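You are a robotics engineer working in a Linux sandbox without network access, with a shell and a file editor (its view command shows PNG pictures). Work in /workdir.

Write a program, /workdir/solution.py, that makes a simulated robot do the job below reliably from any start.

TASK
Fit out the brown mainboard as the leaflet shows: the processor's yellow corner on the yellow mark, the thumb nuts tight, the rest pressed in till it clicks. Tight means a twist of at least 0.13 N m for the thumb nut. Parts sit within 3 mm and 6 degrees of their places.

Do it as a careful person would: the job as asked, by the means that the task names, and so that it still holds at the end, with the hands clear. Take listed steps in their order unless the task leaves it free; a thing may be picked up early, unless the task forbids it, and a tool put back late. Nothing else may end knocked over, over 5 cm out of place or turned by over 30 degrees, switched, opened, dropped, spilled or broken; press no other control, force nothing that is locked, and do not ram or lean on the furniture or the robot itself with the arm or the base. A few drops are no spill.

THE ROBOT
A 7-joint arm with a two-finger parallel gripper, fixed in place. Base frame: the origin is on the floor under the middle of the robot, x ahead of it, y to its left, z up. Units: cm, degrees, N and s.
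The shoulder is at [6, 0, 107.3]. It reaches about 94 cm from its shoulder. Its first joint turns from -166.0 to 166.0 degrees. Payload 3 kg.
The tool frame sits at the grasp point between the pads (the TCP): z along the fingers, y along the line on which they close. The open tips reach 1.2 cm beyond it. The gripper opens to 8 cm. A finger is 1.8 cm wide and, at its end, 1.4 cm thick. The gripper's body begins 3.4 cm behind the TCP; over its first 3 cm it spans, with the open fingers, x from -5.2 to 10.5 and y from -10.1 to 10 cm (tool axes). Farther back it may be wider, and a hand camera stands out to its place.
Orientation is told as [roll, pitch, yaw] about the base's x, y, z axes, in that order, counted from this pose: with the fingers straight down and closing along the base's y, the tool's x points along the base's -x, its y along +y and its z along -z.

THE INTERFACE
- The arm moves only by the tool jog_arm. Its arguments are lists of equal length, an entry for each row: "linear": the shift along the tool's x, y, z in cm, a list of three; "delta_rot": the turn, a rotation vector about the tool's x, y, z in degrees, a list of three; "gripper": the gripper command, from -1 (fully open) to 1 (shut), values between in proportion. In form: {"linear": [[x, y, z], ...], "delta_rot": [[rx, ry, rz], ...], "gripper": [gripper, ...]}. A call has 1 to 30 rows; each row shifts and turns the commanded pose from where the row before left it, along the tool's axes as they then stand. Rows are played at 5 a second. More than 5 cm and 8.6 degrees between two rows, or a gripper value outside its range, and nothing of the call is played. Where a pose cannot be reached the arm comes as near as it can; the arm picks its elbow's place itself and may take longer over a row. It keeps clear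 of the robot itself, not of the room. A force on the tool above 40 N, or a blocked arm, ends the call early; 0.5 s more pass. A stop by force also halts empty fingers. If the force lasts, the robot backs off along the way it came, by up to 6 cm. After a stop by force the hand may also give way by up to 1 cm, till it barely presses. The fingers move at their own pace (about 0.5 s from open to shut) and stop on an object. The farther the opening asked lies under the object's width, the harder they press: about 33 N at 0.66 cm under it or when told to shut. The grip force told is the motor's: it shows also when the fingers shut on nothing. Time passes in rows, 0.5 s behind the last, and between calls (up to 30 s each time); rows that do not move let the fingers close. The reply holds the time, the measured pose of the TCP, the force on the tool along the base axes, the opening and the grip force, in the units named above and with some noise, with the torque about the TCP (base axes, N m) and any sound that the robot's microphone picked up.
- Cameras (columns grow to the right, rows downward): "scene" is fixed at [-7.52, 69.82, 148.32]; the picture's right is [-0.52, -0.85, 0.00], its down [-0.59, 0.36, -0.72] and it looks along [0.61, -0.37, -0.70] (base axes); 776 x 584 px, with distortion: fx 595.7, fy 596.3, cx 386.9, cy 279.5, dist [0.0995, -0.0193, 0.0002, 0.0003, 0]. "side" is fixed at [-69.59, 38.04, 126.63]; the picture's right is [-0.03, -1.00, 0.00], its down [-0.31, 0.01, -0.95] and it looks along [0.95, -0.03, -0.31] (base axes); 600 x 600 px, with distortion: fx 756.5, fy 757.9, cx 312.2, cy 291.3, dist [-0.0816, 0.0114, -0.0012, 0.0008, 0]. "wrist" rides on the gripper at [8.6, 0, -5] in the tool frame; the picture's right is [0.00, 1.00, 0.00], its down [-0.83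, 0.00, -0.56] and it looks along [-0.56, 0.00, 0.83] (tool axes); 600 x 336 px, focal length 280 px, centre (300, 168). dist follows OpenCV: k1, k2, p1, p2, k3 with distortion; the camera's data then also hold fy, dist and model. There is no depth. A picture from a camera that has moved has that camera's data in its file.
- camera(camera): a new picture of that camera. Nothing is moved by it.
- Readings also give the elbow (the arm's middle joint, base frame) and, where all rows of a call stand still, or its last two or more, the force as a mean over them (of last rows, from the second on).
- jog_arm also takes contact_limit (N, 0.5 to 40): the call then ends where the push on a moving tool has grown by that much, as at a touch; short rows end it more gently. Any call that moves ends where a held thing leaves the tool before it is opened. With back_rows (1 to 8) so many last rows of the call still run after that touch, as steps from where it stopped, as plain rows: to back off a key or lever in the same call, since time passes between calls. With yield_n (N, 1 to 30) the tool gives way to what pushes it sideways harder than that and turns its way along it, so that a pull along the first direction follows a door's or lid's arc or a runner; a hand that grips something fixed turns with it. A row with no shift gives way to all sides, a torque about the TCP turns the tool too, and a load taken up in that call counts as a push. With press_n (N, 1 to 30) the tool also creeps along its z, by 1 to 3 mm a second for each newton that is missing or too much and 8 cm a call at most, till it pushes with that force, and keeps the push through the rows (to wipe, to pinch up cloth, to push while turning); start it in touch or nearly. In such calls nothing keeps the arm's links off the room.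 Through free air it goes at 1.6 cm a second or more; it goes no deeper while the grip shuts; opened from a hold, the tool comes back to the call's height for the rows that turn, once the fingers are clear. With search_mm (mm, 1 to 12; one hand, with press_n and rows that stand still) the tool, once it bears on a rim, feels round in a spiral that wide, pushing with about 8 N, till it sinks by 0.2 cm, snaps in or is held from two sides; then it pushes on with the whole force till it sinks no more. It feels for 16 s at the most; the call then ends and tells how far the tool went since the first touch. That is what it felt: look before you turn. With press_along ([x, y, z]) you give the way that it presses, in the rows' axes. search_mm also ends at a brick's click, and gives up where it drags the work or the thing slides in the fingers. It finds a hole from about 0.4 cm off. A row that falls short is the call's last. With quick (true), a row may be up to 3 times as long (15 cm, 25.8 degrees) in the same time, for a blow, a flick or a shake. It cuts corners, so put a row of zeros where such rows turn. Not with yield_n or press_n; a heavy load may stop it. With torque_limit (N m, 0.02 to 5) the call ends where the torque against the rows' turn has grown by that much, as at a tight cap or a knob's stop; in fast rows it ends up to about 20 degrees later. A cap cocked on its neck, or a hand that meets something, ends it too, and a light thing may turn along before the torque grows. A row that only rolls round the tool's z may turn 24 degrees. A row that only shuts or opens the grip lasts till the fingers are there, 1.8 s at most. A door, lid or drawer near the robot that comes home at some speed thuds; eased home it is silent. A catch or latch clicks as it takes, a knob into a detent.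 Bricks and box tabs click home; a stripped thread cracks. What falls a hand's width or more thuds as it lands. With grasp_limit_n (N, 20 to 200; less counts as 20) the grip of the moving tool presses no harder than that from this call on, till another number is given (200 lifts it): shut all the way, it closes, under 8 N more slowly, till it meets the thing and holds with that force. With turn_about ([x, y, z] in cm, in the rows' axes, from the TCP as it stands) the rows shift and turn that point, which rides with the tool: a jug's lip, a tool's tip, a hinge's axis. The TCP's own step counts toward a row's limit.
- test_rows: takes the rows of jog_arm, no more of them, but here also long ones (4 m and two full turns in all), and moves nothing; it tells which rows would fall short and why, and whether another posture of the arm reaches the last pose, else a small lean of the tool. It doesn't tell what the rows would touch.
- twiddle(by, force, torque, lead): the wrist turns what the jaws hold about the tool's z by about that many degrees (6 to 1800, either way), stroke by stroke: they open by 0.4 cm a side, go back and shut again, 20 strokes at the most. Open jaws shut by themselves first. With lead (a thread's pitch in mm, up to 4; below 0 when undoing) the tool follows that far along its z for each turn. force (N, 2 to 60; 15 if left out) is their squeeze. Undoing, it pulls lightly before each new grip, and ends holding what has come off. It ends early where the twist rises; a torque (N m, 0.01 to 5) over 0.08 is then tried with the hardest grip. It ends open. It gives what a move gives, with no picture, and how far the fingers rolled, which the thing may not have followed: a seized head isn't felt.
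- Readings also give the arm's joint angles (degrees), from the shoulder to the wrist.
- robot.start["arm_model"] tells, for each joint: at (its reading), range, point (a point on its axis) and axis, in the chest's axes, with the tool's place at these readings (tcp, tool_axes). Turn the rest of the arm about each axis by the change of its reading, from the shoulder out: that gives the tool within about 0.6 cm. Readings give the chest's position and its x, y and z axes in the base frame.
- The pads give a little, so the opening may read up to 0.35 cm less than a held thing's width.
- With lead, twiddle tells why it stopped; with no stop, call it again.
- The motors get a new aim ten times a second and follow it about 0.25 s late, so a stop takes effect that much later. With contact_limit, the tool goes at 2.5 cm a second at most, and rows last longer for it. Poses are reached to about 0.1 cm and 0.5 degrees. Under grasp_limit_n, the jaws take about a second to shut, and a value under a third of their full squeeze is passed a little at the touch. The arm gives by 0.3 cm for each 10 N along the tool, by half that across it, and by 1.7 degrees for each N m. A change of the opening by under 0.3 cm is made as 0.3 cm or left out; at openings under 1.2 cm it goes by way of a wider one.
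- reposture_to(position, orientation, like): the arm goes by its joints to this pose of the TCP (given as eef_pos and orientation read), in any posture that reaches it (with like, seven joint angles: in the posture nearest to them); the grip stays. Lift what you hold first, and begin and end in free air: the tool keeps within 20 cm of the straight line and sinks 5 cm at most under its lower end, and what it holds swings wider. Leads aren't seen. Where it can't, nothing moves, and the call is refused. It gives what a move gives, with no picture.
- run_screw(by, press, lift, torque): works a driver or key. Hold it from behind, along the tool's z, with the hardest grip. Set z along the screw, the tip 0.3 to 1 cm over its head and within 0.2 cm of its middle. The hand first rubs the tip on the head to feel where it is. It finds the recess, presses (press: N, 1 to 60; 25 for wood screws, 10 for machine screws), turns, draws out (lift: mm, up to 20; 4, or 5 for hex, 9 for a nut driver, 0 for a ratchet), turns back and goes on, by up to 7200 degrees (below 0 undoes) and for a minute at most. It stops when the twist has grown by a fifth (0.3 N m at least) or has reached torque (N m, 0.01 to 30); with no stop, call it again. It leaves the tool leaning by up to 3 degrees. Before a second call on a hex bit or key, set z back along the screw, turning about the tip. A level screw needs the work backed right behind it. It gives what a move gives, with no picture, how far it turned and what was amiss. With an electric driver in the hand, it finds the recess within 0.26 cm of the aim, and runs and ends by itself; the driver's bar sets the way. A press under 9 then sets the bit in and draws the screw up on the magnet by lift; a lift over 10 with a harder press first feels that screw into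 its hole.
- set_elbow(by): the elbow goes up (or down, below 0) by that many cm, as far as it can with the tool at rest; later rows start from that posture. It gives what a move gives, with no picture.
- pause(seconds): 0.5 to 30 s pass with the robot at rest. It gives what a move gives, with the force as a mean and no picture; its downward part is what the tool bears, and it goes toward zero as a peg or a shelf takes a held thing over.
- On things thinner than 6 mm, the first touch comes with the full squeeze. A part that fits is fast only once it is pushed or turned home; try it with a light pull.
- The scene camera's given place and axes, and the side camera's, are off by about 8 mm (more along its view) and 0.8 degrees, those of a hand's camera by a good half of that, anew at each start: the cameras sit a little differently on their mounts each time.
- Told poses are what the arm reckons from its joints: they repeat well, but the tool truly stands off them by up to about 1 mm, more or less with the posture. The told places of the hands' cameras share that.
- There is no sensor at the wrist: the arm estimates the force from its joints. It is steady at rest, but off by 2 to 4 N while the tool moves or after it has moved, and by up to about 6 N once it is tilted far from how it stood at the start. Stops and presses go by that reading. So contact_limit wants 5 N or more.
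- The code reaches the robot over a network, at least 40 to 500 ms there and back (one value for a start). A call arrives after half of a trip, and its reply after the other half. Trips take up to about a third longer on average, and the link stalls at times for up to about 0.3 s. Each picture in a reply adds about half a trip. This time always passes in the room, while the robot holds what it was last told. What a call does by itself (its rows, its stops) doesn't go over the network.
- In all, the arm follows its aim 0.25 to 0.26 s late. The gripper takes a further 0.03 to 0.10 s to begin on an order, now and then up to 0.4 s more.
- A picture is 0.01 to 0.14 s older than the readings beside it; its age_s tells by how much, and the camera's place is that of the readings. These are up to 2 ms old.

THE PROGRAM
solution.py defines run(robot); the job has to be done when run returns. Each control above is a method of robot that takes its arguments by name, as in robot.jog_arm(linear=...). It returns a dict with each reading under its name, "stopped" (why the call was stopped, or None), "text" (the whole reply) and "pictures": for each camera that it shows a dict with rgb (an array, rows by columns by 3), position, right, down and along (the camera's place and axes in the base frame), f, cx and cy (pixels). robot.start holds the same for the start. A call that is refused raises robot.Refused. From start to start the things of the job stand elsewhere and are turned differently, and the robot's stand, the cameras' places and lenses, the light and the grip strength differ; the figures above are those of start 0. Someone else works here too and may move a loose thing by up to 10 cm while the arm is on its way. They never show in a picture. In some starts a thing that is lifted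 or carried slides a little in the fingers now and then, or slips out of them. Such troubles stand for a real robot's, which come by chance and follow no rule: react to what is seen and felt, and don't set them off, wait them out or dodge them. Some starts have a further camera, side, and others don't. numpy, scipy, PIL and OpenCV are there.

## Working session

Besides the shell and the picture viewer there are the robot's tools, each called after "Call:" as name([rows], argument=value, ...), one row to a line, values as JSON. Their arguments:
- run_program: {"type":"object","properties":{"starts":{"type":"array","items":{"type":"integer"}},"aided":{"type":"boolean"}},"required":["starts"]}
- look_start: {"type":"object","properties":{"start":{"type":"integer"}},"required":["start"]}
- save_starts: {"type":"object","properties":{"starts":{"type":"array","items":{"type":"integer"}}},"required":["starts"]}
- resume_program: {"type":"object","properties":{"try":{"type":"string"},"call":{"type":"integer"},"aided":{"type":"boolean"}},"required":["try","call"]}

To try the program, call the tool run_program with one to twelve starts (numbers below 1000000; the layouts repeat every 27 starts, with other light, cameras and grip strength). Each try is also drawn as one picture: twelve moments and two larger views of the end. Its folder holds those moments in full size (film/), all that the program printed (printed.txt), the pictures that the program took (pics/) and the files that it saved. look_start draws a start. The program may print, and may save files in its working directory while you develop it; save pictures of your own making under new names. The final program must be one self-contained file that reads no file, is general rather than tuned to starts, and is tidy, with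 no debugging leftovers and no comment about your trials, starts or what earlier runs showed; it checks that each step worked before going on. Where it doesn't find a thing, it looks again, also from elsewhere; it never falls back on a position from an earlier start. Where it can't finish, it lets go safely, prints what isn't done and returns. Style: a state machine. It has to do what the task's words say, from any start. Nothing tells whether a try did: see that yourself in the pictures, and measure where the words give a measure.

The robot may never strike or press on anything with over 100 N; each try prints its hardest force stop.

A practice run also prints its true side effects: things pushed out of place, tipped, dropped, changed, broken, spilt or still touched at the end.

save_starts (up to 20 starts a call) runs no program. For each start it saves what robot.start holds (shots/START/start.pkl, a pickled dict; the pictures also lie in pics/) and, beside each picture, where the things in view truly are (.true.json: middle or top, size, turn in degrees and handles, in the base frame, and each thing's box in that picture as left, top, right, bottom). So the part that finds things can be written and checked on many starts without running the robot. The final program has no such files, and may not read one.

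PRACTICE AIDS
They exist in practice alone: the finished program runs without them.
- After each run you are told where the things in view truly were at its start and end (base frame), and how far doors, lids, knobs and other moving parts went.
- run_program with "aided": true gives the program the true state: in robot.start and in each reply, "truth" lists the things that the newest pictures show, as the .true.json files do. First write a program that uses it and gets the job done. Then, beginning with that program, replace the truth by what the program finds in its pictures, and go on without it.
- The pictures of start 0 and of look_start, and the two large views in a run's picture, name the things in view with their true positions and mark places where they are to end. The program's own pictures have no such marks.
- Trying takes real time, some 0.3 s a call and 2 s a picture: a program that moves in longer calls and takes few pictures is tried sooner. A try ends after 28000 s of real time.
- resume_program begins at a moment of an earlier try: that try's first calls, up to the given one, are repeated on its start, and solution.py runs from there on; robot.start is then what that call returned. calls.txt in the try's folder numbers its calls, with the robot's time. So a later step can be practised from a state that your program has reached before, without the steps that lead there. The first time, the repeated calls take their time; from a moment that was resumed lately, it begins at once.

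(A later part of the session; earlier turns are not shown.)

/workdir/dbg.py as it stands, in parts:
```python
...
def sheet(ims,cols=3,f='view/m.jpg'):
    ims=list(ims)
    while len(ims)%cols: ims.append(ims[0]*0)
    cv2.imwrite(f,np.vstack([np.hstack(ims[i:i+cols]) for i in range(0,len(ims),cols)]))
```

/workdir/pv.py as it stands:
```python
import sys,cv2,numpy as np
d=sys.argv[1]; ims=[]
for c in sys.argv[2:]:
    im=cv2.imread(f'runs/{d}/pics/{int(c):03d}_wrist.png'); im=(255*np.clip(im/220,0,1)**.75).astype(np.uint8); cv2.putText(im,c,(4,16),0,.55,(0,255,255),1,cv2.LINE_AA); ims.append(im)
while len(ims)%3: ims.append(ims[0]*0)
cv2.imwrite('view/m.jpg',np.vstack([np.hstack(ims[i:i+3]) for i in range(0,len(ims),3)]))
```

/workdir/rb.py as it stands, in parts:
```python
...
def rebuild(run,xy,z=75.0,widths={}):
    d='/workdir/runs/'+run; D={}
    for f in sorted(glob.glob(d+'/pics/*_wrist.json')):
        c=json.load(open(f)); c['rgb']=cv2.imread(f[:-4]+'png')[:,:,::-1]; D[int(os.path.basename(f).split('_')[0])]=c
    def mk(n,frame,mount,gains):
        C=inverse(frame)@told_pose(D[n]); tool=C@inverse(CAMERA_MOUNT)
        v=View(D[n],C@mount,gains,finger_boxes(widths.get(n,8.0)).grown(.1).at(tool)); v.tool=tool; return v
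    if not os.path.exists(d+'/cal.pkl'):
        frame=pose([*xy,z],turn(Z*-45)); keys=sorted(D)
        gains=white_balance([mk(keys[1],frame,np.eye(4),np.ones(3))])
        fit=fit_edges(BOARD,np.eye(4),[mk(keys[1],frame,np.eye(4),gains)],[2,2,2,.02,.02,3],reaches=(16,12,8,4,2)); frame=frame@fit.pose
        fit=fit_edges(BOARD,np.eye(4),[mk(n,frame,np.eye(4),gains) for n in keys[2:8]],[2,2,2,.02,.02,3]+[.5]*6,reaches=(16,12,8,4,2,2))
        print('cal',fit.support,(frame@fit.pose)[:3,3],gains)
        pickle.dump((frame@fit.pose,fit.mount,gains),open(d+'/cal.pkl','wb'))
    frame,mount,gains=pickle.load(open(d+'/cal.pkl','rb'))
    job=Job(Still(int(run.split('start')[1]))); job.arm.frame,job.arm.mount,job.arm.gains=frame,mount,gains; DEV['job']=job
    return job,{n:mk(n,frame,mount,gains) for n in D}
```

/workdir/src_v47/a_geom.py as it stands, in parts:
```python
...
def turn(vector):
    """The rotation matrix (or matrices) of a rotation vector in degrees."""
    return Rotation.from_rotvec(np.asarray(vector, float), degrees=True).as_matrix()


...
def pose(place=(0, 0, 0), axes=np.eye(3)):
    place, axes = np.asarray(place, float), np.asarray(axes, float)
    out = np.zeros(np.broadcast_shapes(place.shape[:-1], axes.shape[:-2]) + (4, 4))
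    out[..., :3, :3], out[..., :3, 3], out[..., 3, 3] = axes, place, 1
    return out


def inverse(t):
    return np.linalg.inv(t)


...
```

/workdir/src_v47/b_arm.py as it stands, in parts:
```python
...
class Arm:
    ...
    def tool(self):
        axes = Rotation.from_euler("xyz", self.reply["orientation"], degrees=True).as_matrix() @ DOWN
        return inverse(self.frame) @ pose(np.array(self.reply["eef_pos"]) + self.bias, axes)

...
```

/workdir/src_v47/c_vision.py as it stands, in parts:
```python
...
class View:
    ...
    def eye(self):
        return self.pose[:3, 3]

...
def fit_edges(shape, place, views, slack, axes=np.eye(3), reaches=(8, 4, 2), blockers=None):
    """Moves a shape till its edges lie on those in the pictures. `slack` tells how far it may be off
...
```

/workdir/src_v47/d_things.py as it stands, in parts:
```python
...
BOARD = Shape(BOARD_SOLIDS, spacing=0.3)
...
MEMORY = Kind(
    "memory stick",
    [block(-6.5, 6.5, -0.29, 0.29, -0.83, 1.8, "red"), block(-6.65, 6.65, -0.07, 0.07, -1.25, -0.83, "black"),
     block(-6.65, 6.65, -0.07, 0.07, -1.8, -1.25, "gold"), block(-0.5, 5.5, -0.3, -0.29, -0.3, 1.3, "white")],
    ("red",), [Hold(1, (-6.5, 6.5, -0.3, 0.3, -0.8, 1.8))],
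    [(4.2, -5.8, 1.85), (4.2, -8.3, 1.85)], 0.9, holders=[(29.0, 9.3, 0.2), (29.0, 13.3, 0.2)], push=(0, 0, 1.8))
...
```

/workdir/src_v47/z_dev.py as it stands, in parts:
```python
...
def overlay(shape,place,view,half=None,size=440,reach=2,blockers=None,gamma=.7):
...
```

View /workdir/view/m.jpg

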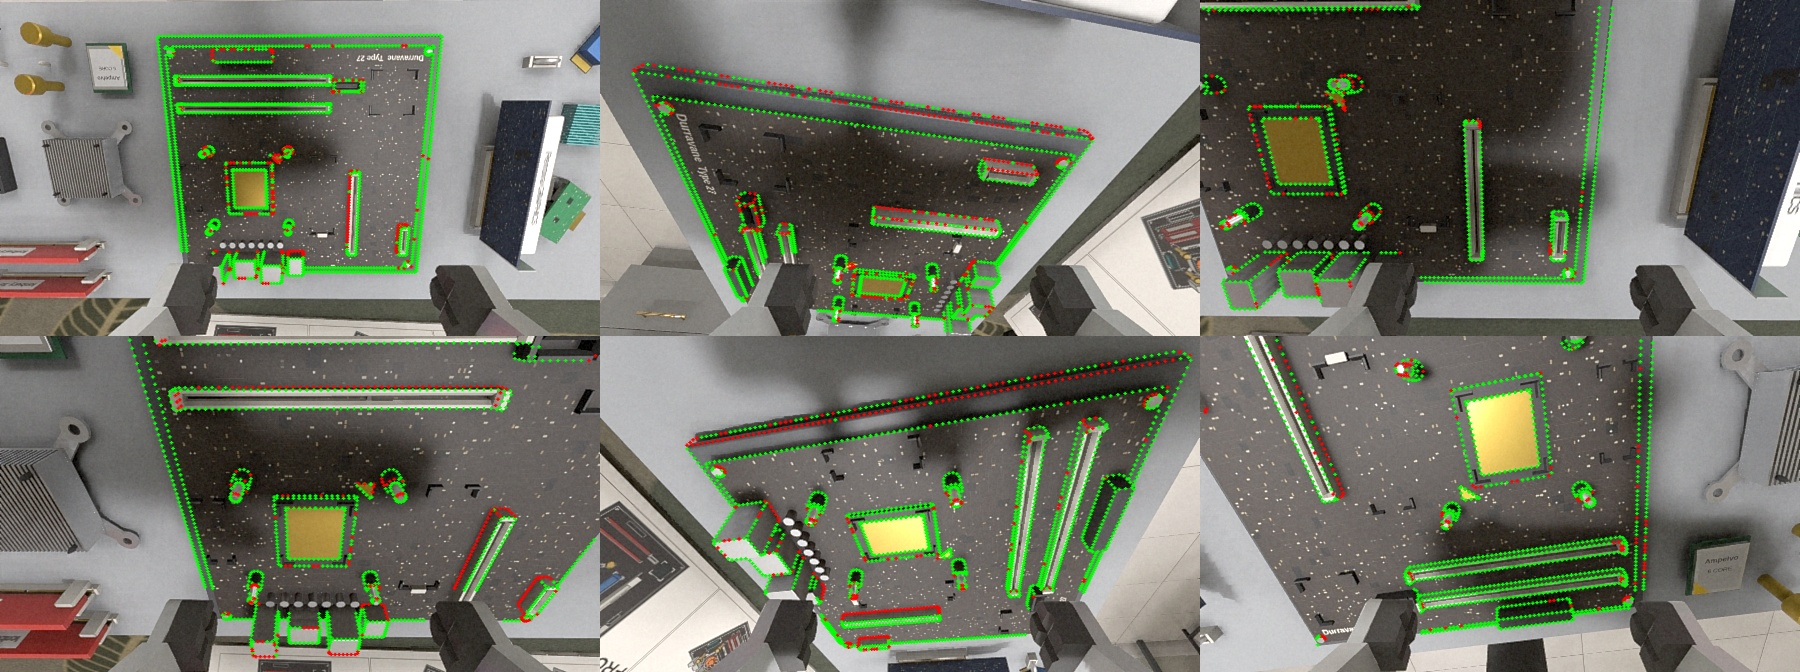

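View /workdir/view/m92.jpg

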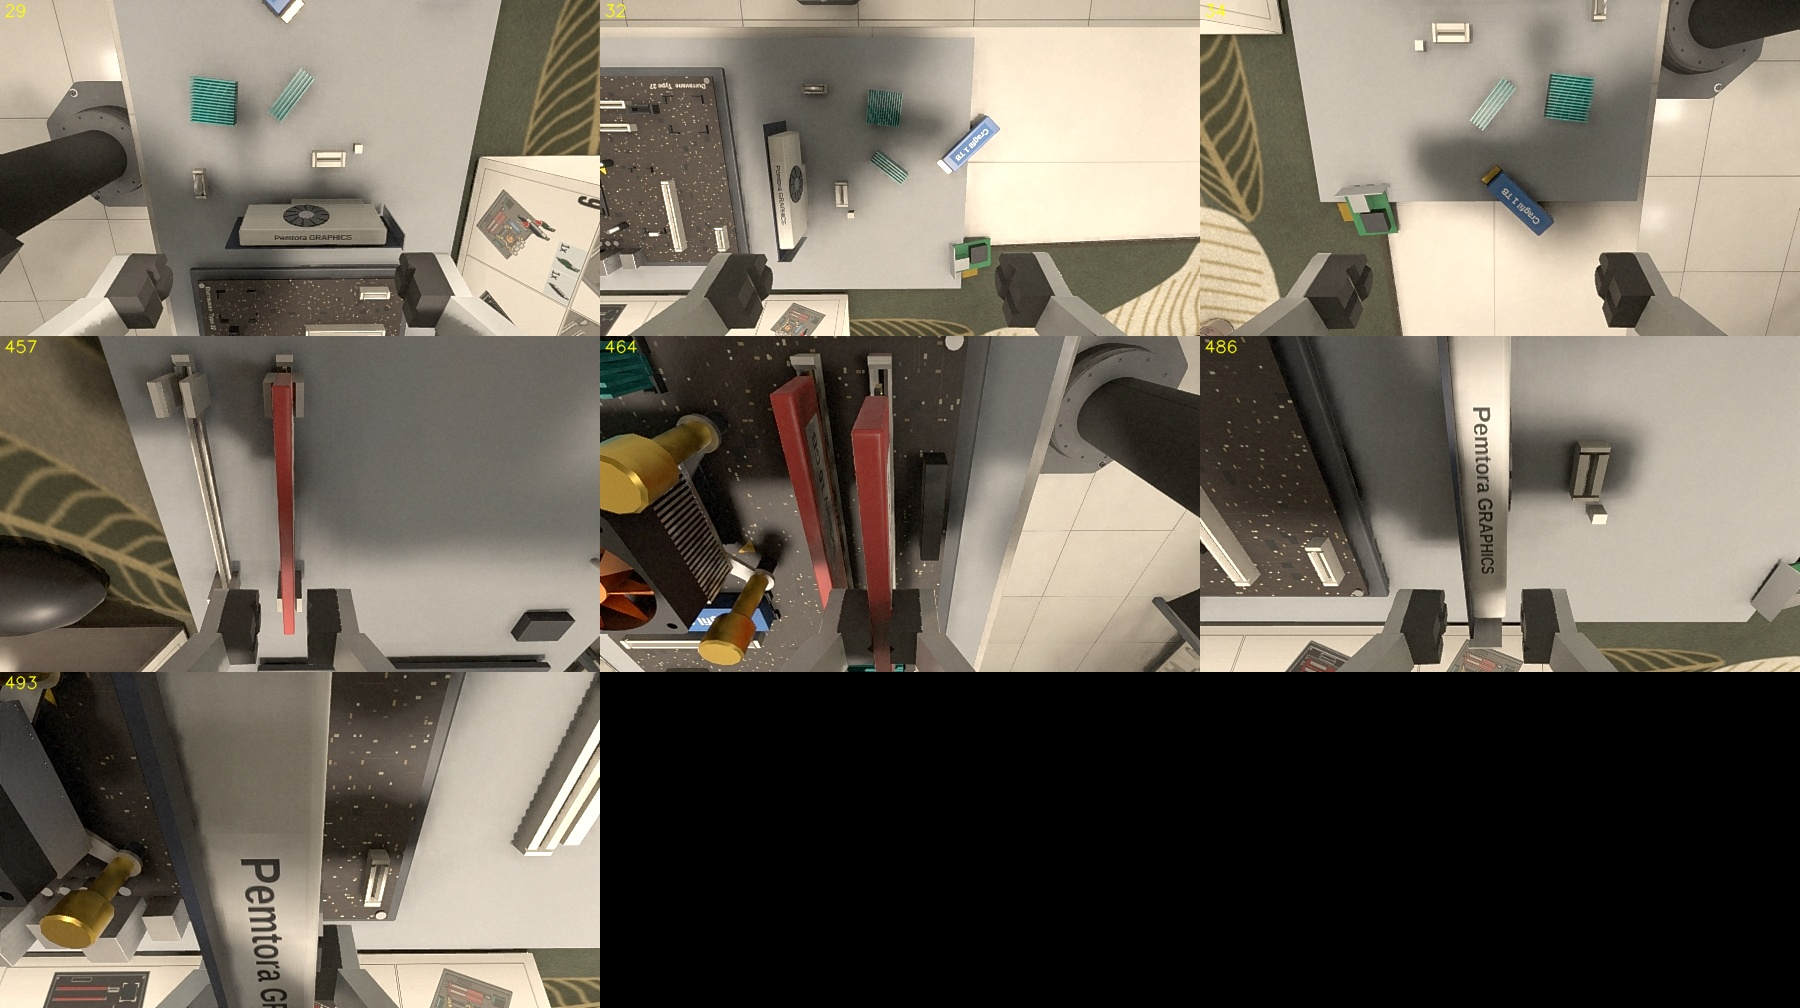

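```bash
cd /workdir && python pv.py 048_start97 628 630 632 634 636 638 641 648 740 812 828 830 833 835 837 839 847; python - <<'E'
import cv2
im=cv2.imread('/workdir/view/m.jpg'); cv2.imwrite('/workdir/view/m97.jpg',im[336:])
E
sed -n '590,806p' runs/048_start97/calls.txt | awk '{printf "%s:%s%s ", $1,$2,($4=="jog_arm"?"":$4)}'
```

```text
590:1257.7 591:1258.9 592:1260.3 593:1263.1 594:1264.7 595:1264.9camera 596:1266.5 597:1267.6 598:1268.8 599:1270.2 600:1271.4 601:1272.6 602:1273.8 603:1275.0 604:1276.1 605:1277.3 606:1278.6 607:1280.0 608:1281.2 609:1282.3 610:1283.5 611:1284.6 612:1285.8 613:1287.0 614:1288.1 615:1289.7 616:1291.3 617:1292.5 618:1293.7 619:1294.8 620:1296.0 621:1297.1 622:1298.3 623:1299.6 624:1301.0 625:1302.2 626:1303.3 627:1304.5 628:1305.7 629:1306.8 630:1308.4 631:1309.6 632:1310.8 633:1311.9 634:1313.1 635:1314.3 636:1315.5 637:1316.6 638:1318.4 639:1320.0 640:1321.2 641:1322.4 642:1323.5 643:1324.7 644:1325.9 645:1328.0 646:1329.6 647:1330.8 648:1332.0 649:1333.1 650:1334.3 651:1335.5 652:1336.6 653:1338.2 654:1339.8 655:1341.0 656:1342.1 657:1343.3 658:1344.5 659:1345.6 660:1346.8 661:1348.6 662:1350.1 663:1351.3 664:1352.5 665:1353.7 666:1354.8 667:1356.0 668:1357.1 669:1359.3 670:1361.2 671:1362.3 672:1363.5 673:1364.7 674:1365.8 675:1367.0 676:1368.2 677:1370.5 678:1372.3 679:1373.5 680:1374.7 681:1375.9 682:1377.0 683:1378.2 684:1379.8 685:1381.1 686:1381.4camera 687:1382.9 688:1384.1 689:1385.3 690:1386.8 691:1388.3 692:1389.5 693:1390.7 694:1391.8 695:1393.0 696:1394.4 697:1395.8 698:1396.9 699:1398.1 700:1399.3 701:1400.5 702:1401.6 703:1403.2 704:1404.8 705:1406.0 706:1407.2 707:1408.3 708:1409.5 709:1411.1 710:1412.6 711:1413.8 712:1415.0 713:1416.1 714:1417.3 715:1418.5 716:1419.7 717:1420.8 718:1422.4 719:1423.6 720:1424.7 721:1425.9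 722:1427.0 723:1428.2 724:1429.4 725:1430.5 726:1431.7 727:1433.3 728:1434.9 729:1436.0 730:1437.2 731:1438.3 732:1439.5 733:1441.3 734:1443.2 735:1444.4 736:1445.5 737:1446.7 738:1447.9 739:1449.0 740:1450.2 741:1451.4 742:1452.5 743:1454.1 744:1455.5 745:1456.7 746:1457.8 747:1459.0 748:1460.2 749:1461.3 750:1462.5 751:1463.6 752:1464.8 753:1466.0 754:1467.3 755:1468.9 756:1469.2camera 757:1472.5 758:1475.7 759:1476.9 760:1478.0 761:1479.2 762:1480.4 763:1481.5 764:1482.7 765:1483.9 766:1485.1 767:1486.2 768:1487.4 769:1488.6 770:1489.7 771:1491.5 772:1491.8camera 773:1496.3 774:1496.6camera 775:1503.7 776:1505.9 777:1506.2camera 778:1511.0 779:1511.3camera 780:1515.8 781:1516.1camera 782:1523.2 783:1523.5camera 784:1528.7 785:1530.1 786:1531.4 787:1532.8 788:1535.6 789:1539.4 790:1539.7camera 791:1541.5 792:1542.7 793:1543.9 794:1545.2 795:1546.8 796:1548.0 797:1549.2 798:1550.3 799:1551.5 800:1552.7 801:1553.8 802:1555.0 803:1556.2 804:1557.5 805:1559.1 806:1579.4 
```

View /workdir/view/m97.jpg

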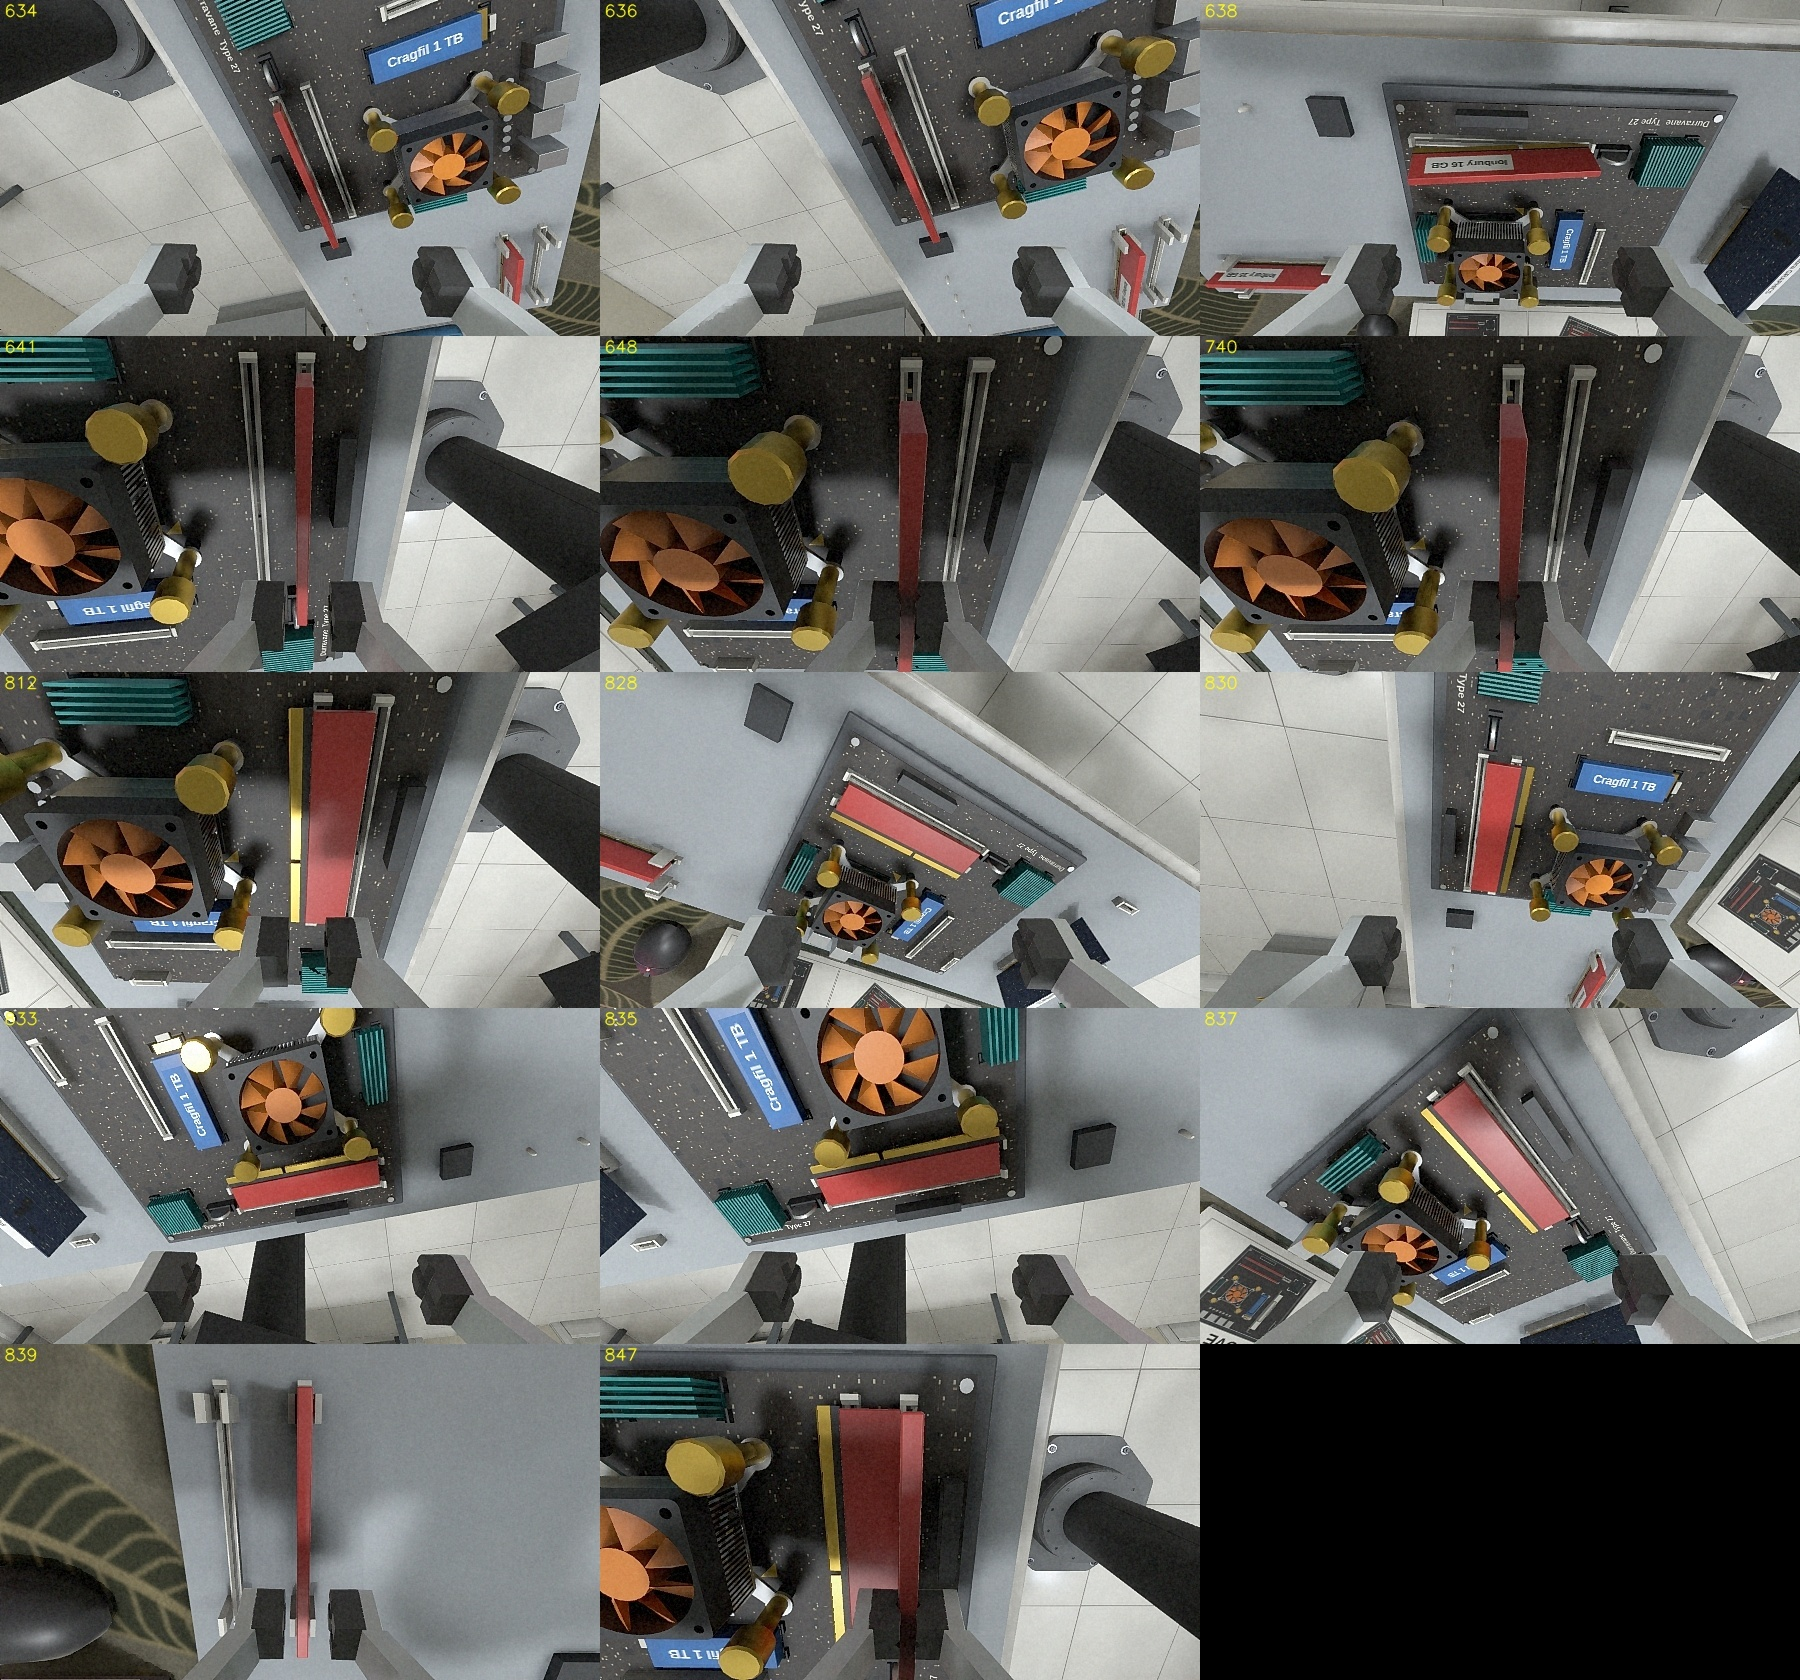

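```bash
cd /workdir && python - <<'E'
s=open('rb.py').read()
s=s.replace("""        fit=fit_edges(BOARD,np.eye(4),[mk(keys[1],frame,np.eye(4),gains)],[2,2,2,.02,.02,3],reaches=(16,12,8,4,2)); frame=frame@fit.pose\n""","")
open('rb.py','w').write(s)
E
rm runs/048_start94/cal.pkl; cat > t64.py <<'E'
from rb import *
os.chdir('/tmp')
W={423:1.6,430:.54,527:.54,648:.54,740:.54,847:.54,641:1.6,839:1.6,628:1.3}
job,V=rebuild('048_start97',(57.6,31.5),widths=W); ims=[]
B=np.eye(4)
for n in (47,62,81,92,118,146,171,199,222,264,304,344,384,405,430,527,628,634,636,638,641,648,740,812,847):
    fits=[fit_edges(BOARD,B,[V[n]],[.6,.6,.1,.05,.05,2],reaches=r) for r in ((4,2),(20,12,6,3,2))]; f=max(fits,key=lambda f:f.support)
    print(n,'board',fmt(f),fmt(f.pose),'tool',fmt(V[n].tool))
    if f.support>.5: B=f.pose
    if n in (430,527,648,740,847):
        best=None
        for dx in (-.6,0,.6):
          for a in (-8,0,8):
            g=pose([4.2+dx,V[n].tool[1,3],4.25],turn(Y*a))
            q=fit_edges(MEMORY.shape,g,[V[n]],[.3,.08,.3,.5,6,.5])
            if best is None or q.support>best.support: best=q
        print('   stick',fmt(best),fmt(inverse(f.pose)@best.pose))
        ims.append(overlay(MEMORY.shape,best.pose,V[n],size=600))
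sheet(ims,3,'/workdir/view/m.jpg')
E
OMP_NUM_THREADS=1 python t64.py; sed -n '395,595p' runs/048_start97/calls.txt | awk '{printf "%s:%.1f%s ", $1,$2-p,($4=="jog_arm"?"":$4); p=$2}'
```

```text
cal 0.8613300934701358 [57.71 31.47 75.1 ] [0.92 0.87 0.84]
47 board [sup 0.77 n 1401 at [0.   0.01 0.02]] [0.   0.01 0.02]r[ 0. -0.  0.] tool [ 18.05 -14.89  15.61]r[-127.5  127.     0.2]
62 board [sup 0.64 n 505 at [ 0.27 -0.14  0.14]] [ 0.27 -0.14  0.14]r[-0. -0. -0.] tool [18.01 -9.33  4.23]r[-128.7  125.5    0.2]
81 board [sup 0.68 n 791 at [-0.03 -0.01  0.01]] [-0.03 -0.01  0.01]r[-0.   0.  -0.1] tool [4.93 2.3  5.26]r[ 126.7 -127.6    0.3]
92 board [sup 0.75 n 350 at [ 0.01 -0.   -0.01]] [ 0.01 -0.   -0.01]r[0. 0. 0.] tool [-10.05  -7.22   3.79]r[178.5  -0.5  23. ]
118 board [sup 0.63 n 499 at [-0.02  0.01  0.01]] [-0.02  0.01  0.01]r[ 0.  0. -0.] tool [10.91  2.06  3.41]r[ 127.8 -126.5    0.3]
146 board [sup 0.76 n 581 at [ 0.01  0.05 -0.02]] [ 0.01  0.05 -0.02]r[0.  0.  0.1] tool [-4.88 -7.86  4.8 ]r[178.4  -0.2  23.8]
171 board [sup 0.67 n 671 at [-0.04  0.05 -0.01]] [-0.04  0.05 -0.01]r[0.  0.  0.1] tool [-2.43  2.56  3.76]r[  0.2 179.8   0.4]
199 board [sup 0.59 n 795 at [-0.04  0.05  0.01]] [-0.04  0.05  0.01]r[0.  0.  0.1] tool [5.   2.2  5.34]r[ 127.7 -126.7    0.3]
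222 board [sup 0.63 n 1084 at [-0.02  0.04  0.01]] [-0.02  0.04  0.01]r[0.1 0.  0.1] tool [ 8.92 -1.83  7.3 ]r[-138.6  106.6    8.9]
264 board [sup 0.64 n 755 at [ 0.01 -0.   -0.02]] [ 0.01 -0.   -0.02]r[ 0.   0.  -0.1] tool [1.16 6.11 7.15]r[155.6 -89.5   0.3]
304 board [sup 0.61 n 688 at [-0.01  0.02 -0.01]] [-0.01  0.02 -0.01]r[ 0.   0.  -0.2] tool [8.8  6.04 7.34]r[ 127.1 -126.9    0.3]
344 board [sup 0.59 n 1153 at [ 0.05 -0.   -0.  ]] [ 0.05 -0.   -0.  ]r[ 0.   0.1 -0.2] tool [ 1.12 -1.71  7.66]r[ 127.6 -126.7   -0.5]
384 board [sup 0.59 n 773 at [ 0.07 -0.03  0.01]] [ 0.07 -0.03  0.01]r[ 0.   0.1 -0.3] tool [10.13  1.63 10.11]r[-121.2  132.9   -0.3]
405 board [sup 0.45 n 812 at [ 0.05 -0.05 -0.  ]] [ 0.05 -0.05 -0.  ]r[ 0.   0.1 -0.3] tool [5.03 2.2  6.92]r[-127.6  126.7    0.2]
430 board [sup 0.55 n 699 at [ 0.06 -0.03 -0.02]] [ 0.06 -0.03 -0.02]r[ 0.1  0.1 -0.3] tool [-0.05 -8.31  5.84]r[176.5  -0.2  34.8]
   stick [sup 0.95 n 77 at [ 4.31 -8.29  3.9 ]] [ 4.3  -8.24  3.93]r[-0.1 -3.7  0.3]
527 board [sup 0.54 n 710 at [ 0.11 -0.09 -0.02]] [ 0.11 -0.09 -0.02]r[ 0.1  0.1 -0.4] tool [ 0.03 -8.43  5.95]r[-176.6    0.2  -34.6]
   stick [sup 0.95 n 74 at [ 4.65 -8.44  4.43]] [ 4.59 -8.31  4.47]r[-0.  -9.4  0.1]
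628 board [sup 0.54 n 884 at [ 0.16 -0.2  -0.02]] [ 0.16 -0.2  -0.02]r[0.1 0.1 0. ] tool [-1.42 -8.48  8.14]r[-176.7   -2.2  -32.5]
634 board [sup 0.67 n 1082 at [ 0.2  -0.18  0.03]] [ 0.2  -0.18  0.03]r[ 0.1  0.  -0. ] tool [-0.95 -6.56 15.65]r[ -32.4 -176.9    0.3]
636 board [sup 0.63 n 993 at [ 0.18 -0.19  0.02]] [ 0.18 -0.19  0.02]r[0.1 0.  0. ] tool [ 1.81 -7.29 13.77]r[ 32.5 177.    0. ]
638 board [sup 0.58 n 1602 at [ 0.21 -0.21 -0.01]] [ 0.21 -0.21 -0.01]r[0.1 0.  0.1] tool [  4.33 -10.73  13.8 ]r[ 129.1 -125.4   -0.2]
641 board [sup 0.57 n 858 at [ 0.23 -0.2  -0.03]] [ 0.23 -0.2  -0.03]r[0.1 0.1 0. ] tool [ 3.66 -7.65  7.99]r[172.4   0.8   9. ]
648 board [sup 0.52 n 920 at [ 0.21 -0.24 -0.02]] [ 0.21 -0.24 -0.02]r[0.1 0.  0. ] tool [ 4.34 -5.96  5.96]r[-179.7    0.1   -0.6]
   stick [sup 0.87 n 108 at [ 4.28 -5.94  4.23]] [ 4.06 -5.7   4.26]r[ 0.3  0.5 -0. ]
740 board [sup 0.52 n 959 at [ 0.16 -0.29 -0.03]] [ 0.16 -0.29 -0.03]r[ 0.1  0.  -0.5] tool [ 4.47 -5.98  5.89]r[-179.9    0.7   -0.8]
   stick [sup 0.92 n 110 at [ 4.34 -5.95  4.16]] [ 4.23 -5.62  4.2 ]r[ 0.2  0.  -0.1]
812 board [sup 0.45 n 1118 at [ 0.06 -0.38 -0.01]] [ 0.06 -0.38 -0.01]r[ 0.1  0.  -0.9] tool [ 4.31 -5.75  7.85]r[-179.6    0.5   -0.4]
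847 board [sup 0.46 n 784 at [ 0.04 -0.38 -0.04]] [ 0.04 -0.38 -0.04]r[ 0.1  0.  -0.9] tool [ 3.7  -8.71  5.84]r[178.2  -0.9  23.7]
   stick [sup 0.68 n 75 at [ 4.97 -8.72  4.34]] [ 5.05 -8.26  4.39]r[ 0.  -3.8  0.4]
395:969.8 396:1.2 397:1.2 398:1.6 399:1.4 400:1.2 401:1.1 402:1.2 403:1.2 404:1.1 405:1.2 406:1.2 407:1.1 408:1.2 409:1.1 410:1.6 411:1.4 412:1.2 413:1.1 414:1.2 415:1.2 416:1.1 417:1.2 418:1.2 419:1.1 420:1.6 421:1.3 422:1.2 423:1.2 424:1.2 425:1.1 426:1.2 427:1.8 428:1.5 429:1.2 430:1.2 431:1.1 432:1.2 433:2.6 434:1.4 435:1.1 436:1.2 437:1.2 438:1.1 439:1.2 440:1.2 441:1.7 442:1.6 443:1.2 444:1.2 445:1.1 446:1.2 447:1.2 448:1.1 449:2.0 450:1.1 451:1.2 452:1.2 453:1.1 454:1.2 455:1.2 456:1.2 457:1.2 458:2.2 459:1.9 460:1.2 461:1.2 462:1.1 463:1.2 464:1.2 465:1.1 466:1.2 467:1.2 468:1.7 469:1.6 470:1.2 471:1.2 472:1.1 473:1.2 474:1.2 475:1.4 476:1.3 477:0.3camera 478:1.7 479:1.2 480:1.1 481:1.3 482:1.2 483:1.2 484:1.1 485:1.2 486:1.2 487:1.1 488:1.6 489:1.2 490:1.1 491:1.2 492:1.2 493:1.2 494:1.5 495:1.2 496:1.2 497:1.2 498:1.2 499:1.1 500:1.2 501:1.2 502:1.6 503:1.3 504:1.2 505:1.2 506:1.1 507:1.2 508:1.2 509:1.5 510:1.2 511:1.2 512:1.2 513:1.2 514:1.1 515:1.2 516:1.2 517:1.9 518:1.5 519:1.2 520:1.2 521:1.1 522:1.2 523:1.1 524:1.2 525:1.6 526:1.3 527:1.2 528:1.2 529:1.1 530:1.2 531:1.2 532:1.1 533:1.2 534:1.5 535:1.6 536:1.2 537:1.2 538:1.1 539:1.2 540:1.2 541:1.1 542:1.8 543:1.6 544:1.1 545:1.2 546:1.2 547:1.1 548:1.2 549:1.2 550:1.2 551:1.1 552:2.0 553:1.8 554:1.1 555:1.2 556:1.2 557:1.2 558:1.1 559:1.2 560:1.6 561:1.7 562:1.2 563:1.2 564:1.1 565:17.0 566:1.2 567:1.1 568:1.2 569:1.2 570:1.1 571:1.2 572:1.2 573:1.2 574:1.3 575:1.6 576:0.3camera 577:2.0 578:0.3camera 579:4.5 580:0.3camera 581:3.9 582:0.3camera 583:3.7 584:0.2camera 585:4.6 586:0.2camera 587:15.6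 588:0.3camera 589:6.3 590:1.5 591:1.2 592:1.4 593:2.8 594:1.6 595:0.2camera 
```

View /workdir/view/m.jpg

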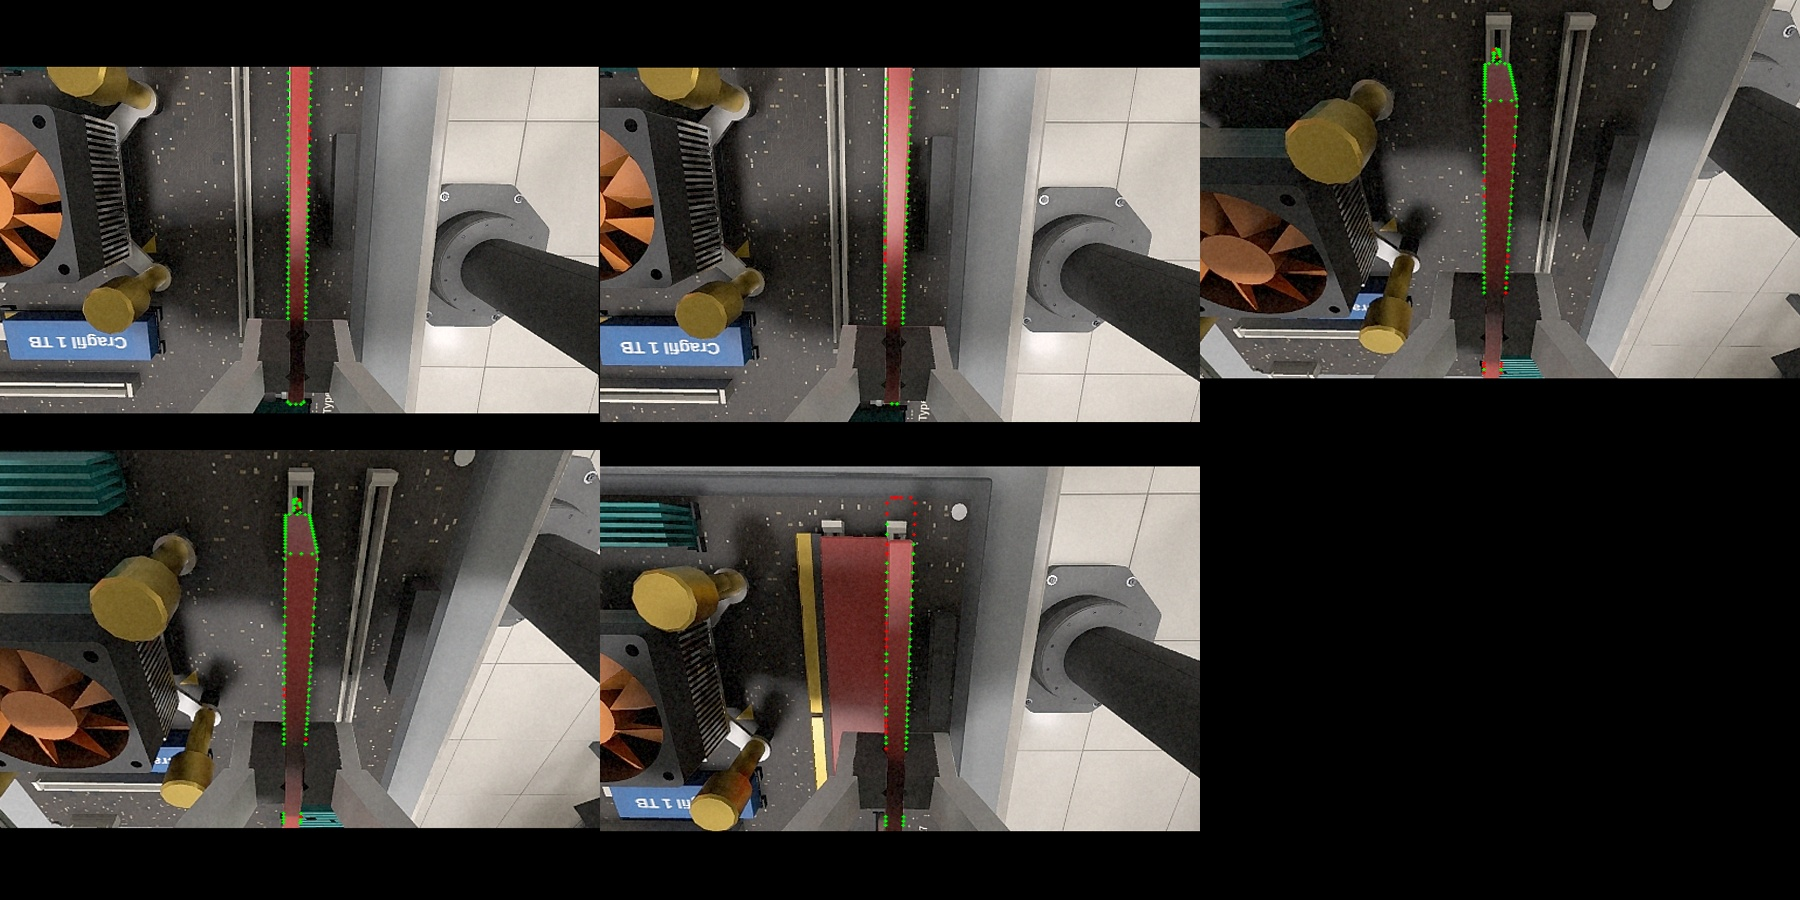

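```bash
cd /workdir && ls runs/048_start97/film; python - <<'E'
import cv2,numpy as np
ims=[]
for n,(x0,y0) in ((423,(250,0)),(641,(240,0)),(648,(250,0)),(740,(250,0)),(628,(240,0)),(812,(270,0))):
    im=cv2.imread(f'runs/048_start97/pics/{n}_wrist.png')[y0:y0+300,x0:x0+140]; im=(255*np.clip(im/200,0,1)**.6).astype(np.uint8)
    im=cv2.resize(im,None,fx=2.2,fy=3,interpolation=cv2.INTER_CUBIC); cv2.putText(im,str(n),(4,16),0,.55,(0,255,255),1); ims.append(im)
cv2.imwrite('view/m.jpg',np.hstack(ims))
E
cat t58.py | head -30; python t58.py "memory" 2>&1 | tail -60 | cut -c1-170
```

```text
00_0s.png
01_39s.png
02_117s.png
03_194s.png
04_274s.png
05_381s.png
06_527s.png
07_731s.png
08_962s.png
09_1184s.png
10_1385s.png
11_1580s.png
import glob,re,sys
name=sys.argv[1]
for d in sorted(glob.glob('runs/034_*')+glob.glob('runs/045_*')+glob.glob('runs/017_*')+glob.glob('runs/04[6-9]_*')):
    L=open(d+'/log.txt').read().split('\n'); plan=''
    for i,l in enumerate(L):
        if 'plan '+name in l and 'NONE' not in l: plan=re.sub(r'.* w ([\d.]+) at (\[.*?\]).*-> \w+ \[.*\] ',r'w\1 \2 ',l)
        if '== insert '+name in l:
            out=[]
            for m in L[i+1:]:
                if '==' in m: break
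                q=re.match(r'(\d+) t\d+ +(\w+) .*?(\[[^\]]*\])r\[[^\]]*\] (\[[^\]]*\]) ?(\w*)',m)
                if q: out.append(f"{q[1]} {q[2][:3]} {' '.join(q[3].split())} {q[5][:1]}")
            print(d[5:8],d[14:],' '.join(plan.split()),'|',' | '.join(out))
017 48 w0.6 [-0.11 0. 1.3 ] lean 8 yaw 90 | 340 low [0.02 0.08 0.57] F | 346 pus [ 0.01 0.02 -0.14] T
017 48 w0.6 [-4.21 0. 1.67] lean 23 yaw 90 | 362 low [-0.02 0.02 0.8 ] F | 376 pus [-0.16 0.05 -0.26] F
017 50 w0.6 [-0. 0. 0.98] lean 0 yaw 90 | 340 low [0.05 0.08 0.87] F | 348 pus [ 0.05 0.01 -0.12] T
017 50 w0.6 [-0.15 0. 1.66] lean 8 yaw 90 | 364 low [0.03 0.04 0.53] F | 369 pus [ 0.02 0.01 -0.09] T
017 52 w0.6 [-2.87 0. 1.43] lean 23 yaw 90 | 326 low [0.02 0.01 0.64] F | 335 pus [-0.01 -0.03 -0.13] T
017 72 w0.6 [-2.87 0. 1.43] lean 23 yaw 90 | 337 low [0. 0.08 0.6 ] F | 346 pus [-0.06 -0. -0.1 ] T
017 72 w0.6 [-6.08 0. 2.15] lean 30 yaw 90 | 363 low [-0.07 0.1 0.37] F | 377 pus [-0.29 0.03 -0.12] F
017 72 w0.6 [0.28 0. 2.61] lean 7 yaw 90 | 405 low [0.04 0.14 0.42] F | 412 pus [-0.03 0.16 -0.22] T
034 54 w0.6 [-3.93 0. 1.65] lean 45 yaw 90 | 492 low [-0.1 0.04 0.14] F | 501 pus [-0.25 -0.02 -0.5 ] F
034 54 w0.6 [-4.67 0. 1.92] lean 30 yaw 90 | 524 low [-0.17 0.04 0.15] F | 533 pus [-0.25 0. -0.22] F
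034 54 w0.6 [-0. 0. 1.7] lean 0 yaw 90 | 563 low [0.08 0.06 0.49] F | 569 pus [ 0.03 -0.02 -0.18] T
034 55 w0.6 [-4.21 0. 1.67] lean 23 yaw 90 | 373 low [-0.04 0.01 0.27] F | 382 pus [-0.13 -0.08 -0.16] F
034 55 w0.6 [-0.3 0. 1.63] lean 15 yaw 90 | 411 low [ 0.03 -0. 0.52] F | 416 pus [ 0.01 -0.03 0.1 ] T
034 58 w0.6 [-0. 0. 1.7] lean 0 yaw 90 | 358 low [0.06 0.05 0.49] F | 363 pus [ 0.05 0.01 -0.14] T
034 58 w0.6 [0.15 0. 1.66] lean 7 yaw 90 | 380 low [0.04 0.04 0.52] F | 384 pus [0.04 0.04 0.05] T
034 62 w0.6 [0.07 0. 1.06] lean 7 yaw 90 | 343 low [0.05 0.05 0.49] F | 349 pus [ 0.05 0.03 -0.16] T
034 62 w0.6 [0.15 0. 1.66] lean 7 yaw 90 | 367 low [0.04 0.02 0.61] F | 372 pus [0.07 0.04 0.06] T
034 63 w0.6 [-0.15 0. 1.66] lean 8 yaw 90 | 348 low [0.01 0.04 0.45] F | 354 pus [ 0.03 0.02 -0.14] T
034 63 w0.6 [-0. 0. 1.7] lean 0 yaw 90 | 372 low [0.03 0.04 0.43] F | 377 pus [ 0.04 -0.02 -0.13] T
034 64 w0.6 [-0. 0. 0.98] lean 0 yaw 90 | 371 low [0.03 0.03 0.51] F | 377 pus [ 0.07 0.01 -0.09] T
034 64 w0.6 [-0. 0. 1.7] lean 0 yaw 90 | 394 low [0.09 0.03 0.5 ] F | 399 pus [ 0.05 -0.01 -0.09] T
034 70 w0.6 [-4.21 0. 1.67] lean 23 yaw 90 | 357 low [-0.02 -0.02 0.24] F | 364 pus [-0.07 0. 0.11] F
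034 70 w0.6 [-0.3 0. 1.63] lean 15 yaw 90 | 393 low [-0.01 0.05 0.56] F | 400 pus [ 0.01 0.02 -0.12] T
034 74 w0.6 [-3.93 0. 1.65] lean 45 yaw 90 | 410 low [-0.16 0.02 0.46] F | 415 pus [-0.27 -0.05 -0.02] T
034 74 w0.6 [-4.55 0. 1.71] lean 30 yaw 90 | 433 low [-0.06 0.05 0.34] F | 442 pus [-0.16 -0.02 -0.23] F
034 77 w0.6 [-0.15 0. 1.66] lean 8 yaw 90 | 351 low [0.05 0.01 0.47] F | 357 pus [ 0.01 -0.05 -0.12] T
034 77 w0.6 [-0. 0. 1.7] lean 0 yaw 90 | 375 low [0.04 0.08 0.48] F | 380 pus [ 0.04 0.01 -0.05] T
034 78 w0.6 [-3.45 0. 1.53] lean 38 yaw 90 | 413 low [0.01 0.03 0.45] F | 420 pus [-0.15 -0.03 -0.23] T
034 78 w0.6 [-3.93 0. 1.64] lean 15 yaw 90 | 437 low [-0.03 0.06 0.57] F | 447 pus [-0.14 0.12 -0.12] F
034 79 w0.6 [-3.45 0. 1.53] lean 38 yaw 90 | 433 low [0.03 0.04 0.55] F | 439 pus [-0.21 0.01 -0.14] F
034 79 w0.6 [-3.93 0. 1.64] lean 15 yaw 90 | 461 low [-0.03 0.01 0.47] F | 470 pus [-0.17 0.01 -0. ] F
045 80 w0.6 [-0.15 0. 1.66] lean 8 yaw 90 | 364 low [0.06 0.05 0.52] F | 369 pus [ 0.03 0.02 -0.09] T
045 80 w0.6 [-0. 0. 1.7] lean 0 yaw 90 | 387 low [0.02 0. 0.48] F | 392 pus [ 0.01 0.01 -0.05] T
045 81 w0.6 [-3.93 0. 1.65] lean 45 yaw 90 | 412 low [-0.04 0. 1.28] F | 429 pus [-0.44 -0.04 -0.13] F
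045 81 w0.6 [-4.67 0. 1.92] lean 30 yaw 90 | 459 low [-0.1 0.1 0.38] F | 473 pus [-0.18 -0.06 -0.5 ] F
045 82 w0.6 [-4.21 0. 1.67] lean 23 yaw 90 | 372 low [0.01 0.07 0.51] F | 381 pus [-0.11 0.01 -0.19] F
045 82 w0.6 [-0.3 0. 1.63] lean 15 yaw 90 | 409 low [-0.01 0.05 0.48] F | 415 pus [-0.03 0.02 -0.03] T
045 83 w0.6 [0.06 0. 0.94] lean 7 yaw 90 | 373 low [0.04 0.04 0.37] F | 378 pus [-0. 0.02 -0.12] T
045 83 w0.6 [-2.21 0. 1.56] lean 7 yaw 90 | 397 low [0.05 0.04 0.58] F | 403 pus [ 0.02 -0.01 -0.1 ] T
045 84 w0.6 [-0. 0. 0.98] lean 0 yaw 90 | 349 low [0.04 0.03 0.53] F | 355 pus [ 0.06 0.02 -0.08] T
045 84 w0.6 [-0. 0. 1.7] lean 0 yaw 90 | 373 low [ 0.03 -0. 0.49] F | 380 pus [ 0.02 0.04 -0.15] T
045 85 w0.6 [-0. 0. 1.7] lean 0 yaw 90 | 360 low [ 0.08 -0.03 0.47] F | 367 pus [ 0.07 0.01 -0.22] T
045 85 w0.6 [0.15 0. 1.66] lean 7 yaw 90 | 385 low [0.04 0.04 0.54] F | 391 pus [ 0.01 0. -0.16] T
045 86 w0.6 [-0.11 0. 1.3 ] lean 8 yaw 90 | 339 low [0.07 0.04 0.47] F | 344 pus [ 0.07 0.01 -0.11] T
045 86 w0.6 [-0. 0. 1.7] lean 0 yaw 90 | 361 low [ 0.11 -0.02 0.87] F | 370 pus [ 0.13 -0.01 -0.15] T
045 87 w0.6 [-0.15 0. 1.66] lean 8 yaw 90 | 358 low [0.04 0.06 0.64] F | 365 pus [ 0.05 0.01 -0.1 ] T
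045 87 w0.6 [-1.07 0. 1.31] lean 7 yaw 90 | 384 low [0.06 0.1 0.58] F | 388 pus [ 0.06 -0. 0.16] T
045 88 w0.6 [-3.38 0. 1.44] lean 38 yaw 90 | 378 low [0.02 0.01 0.67] F | 387 pus [-0.16 -0.04 -0.15] F
045 88 w0.6 [-3.93 0. 1.64] lean 15 yaw 90 | 412 low [-0.07 -0. 0.39] F | 422 pus [-0.15 -0.01 -0.07] F
045 89 w0.6 [0.07 0. 1.06] lean 7 yaw 90 | 369 low [ 0.09 -0.01 0.58] F | 374 pus [ 0.06 0. -0.07] T
045 89 w0.6 [0.15 0. 1.66] lean 7 yaw 90 | 391 low [0.04 0.03 0.86] F | 399 pus [ 0.03 0.02 -0.1 ] T
045 90 w0.6 [-0.11 0. 1.3 ] lean 8 yaw 90 | 335 low [0.01 0.02 0.47] F | 340 pus [ 0.02 0.03 -0.08] T
045 90 w0.6 [-0. 0. 1.7] lean 0 yaw 90 | 357 low [0.09 0.03 0.54] F | 366 pus [ 0.11 0.04 -0.28] T
045 91 w0.6 [-0. 0. 0.98] lean 0 yaw 90 | 357 low [ 0.08 -0.01 0.49] F | 362 pus [ 0.03 -0.01 -0.16] T
045 91 w0.6 [-0. 0. 1.7] lean 0 yaw 90 | 380 low [0.02 0.07 0.53] F | 388 pus [ 0.01 0.01 -0.26] T
Traceback (most recent call last):
  File "/workdir/t58.py", line 4, in <module>
    L=open(d+'/log.txt').read().split('\n'); plan=''
      ~~~~^^^^^^^^^^^^^^
FileNotFoundError: [Errno 2] No such file or directory: 'runs/048_start100/log.txt'
```

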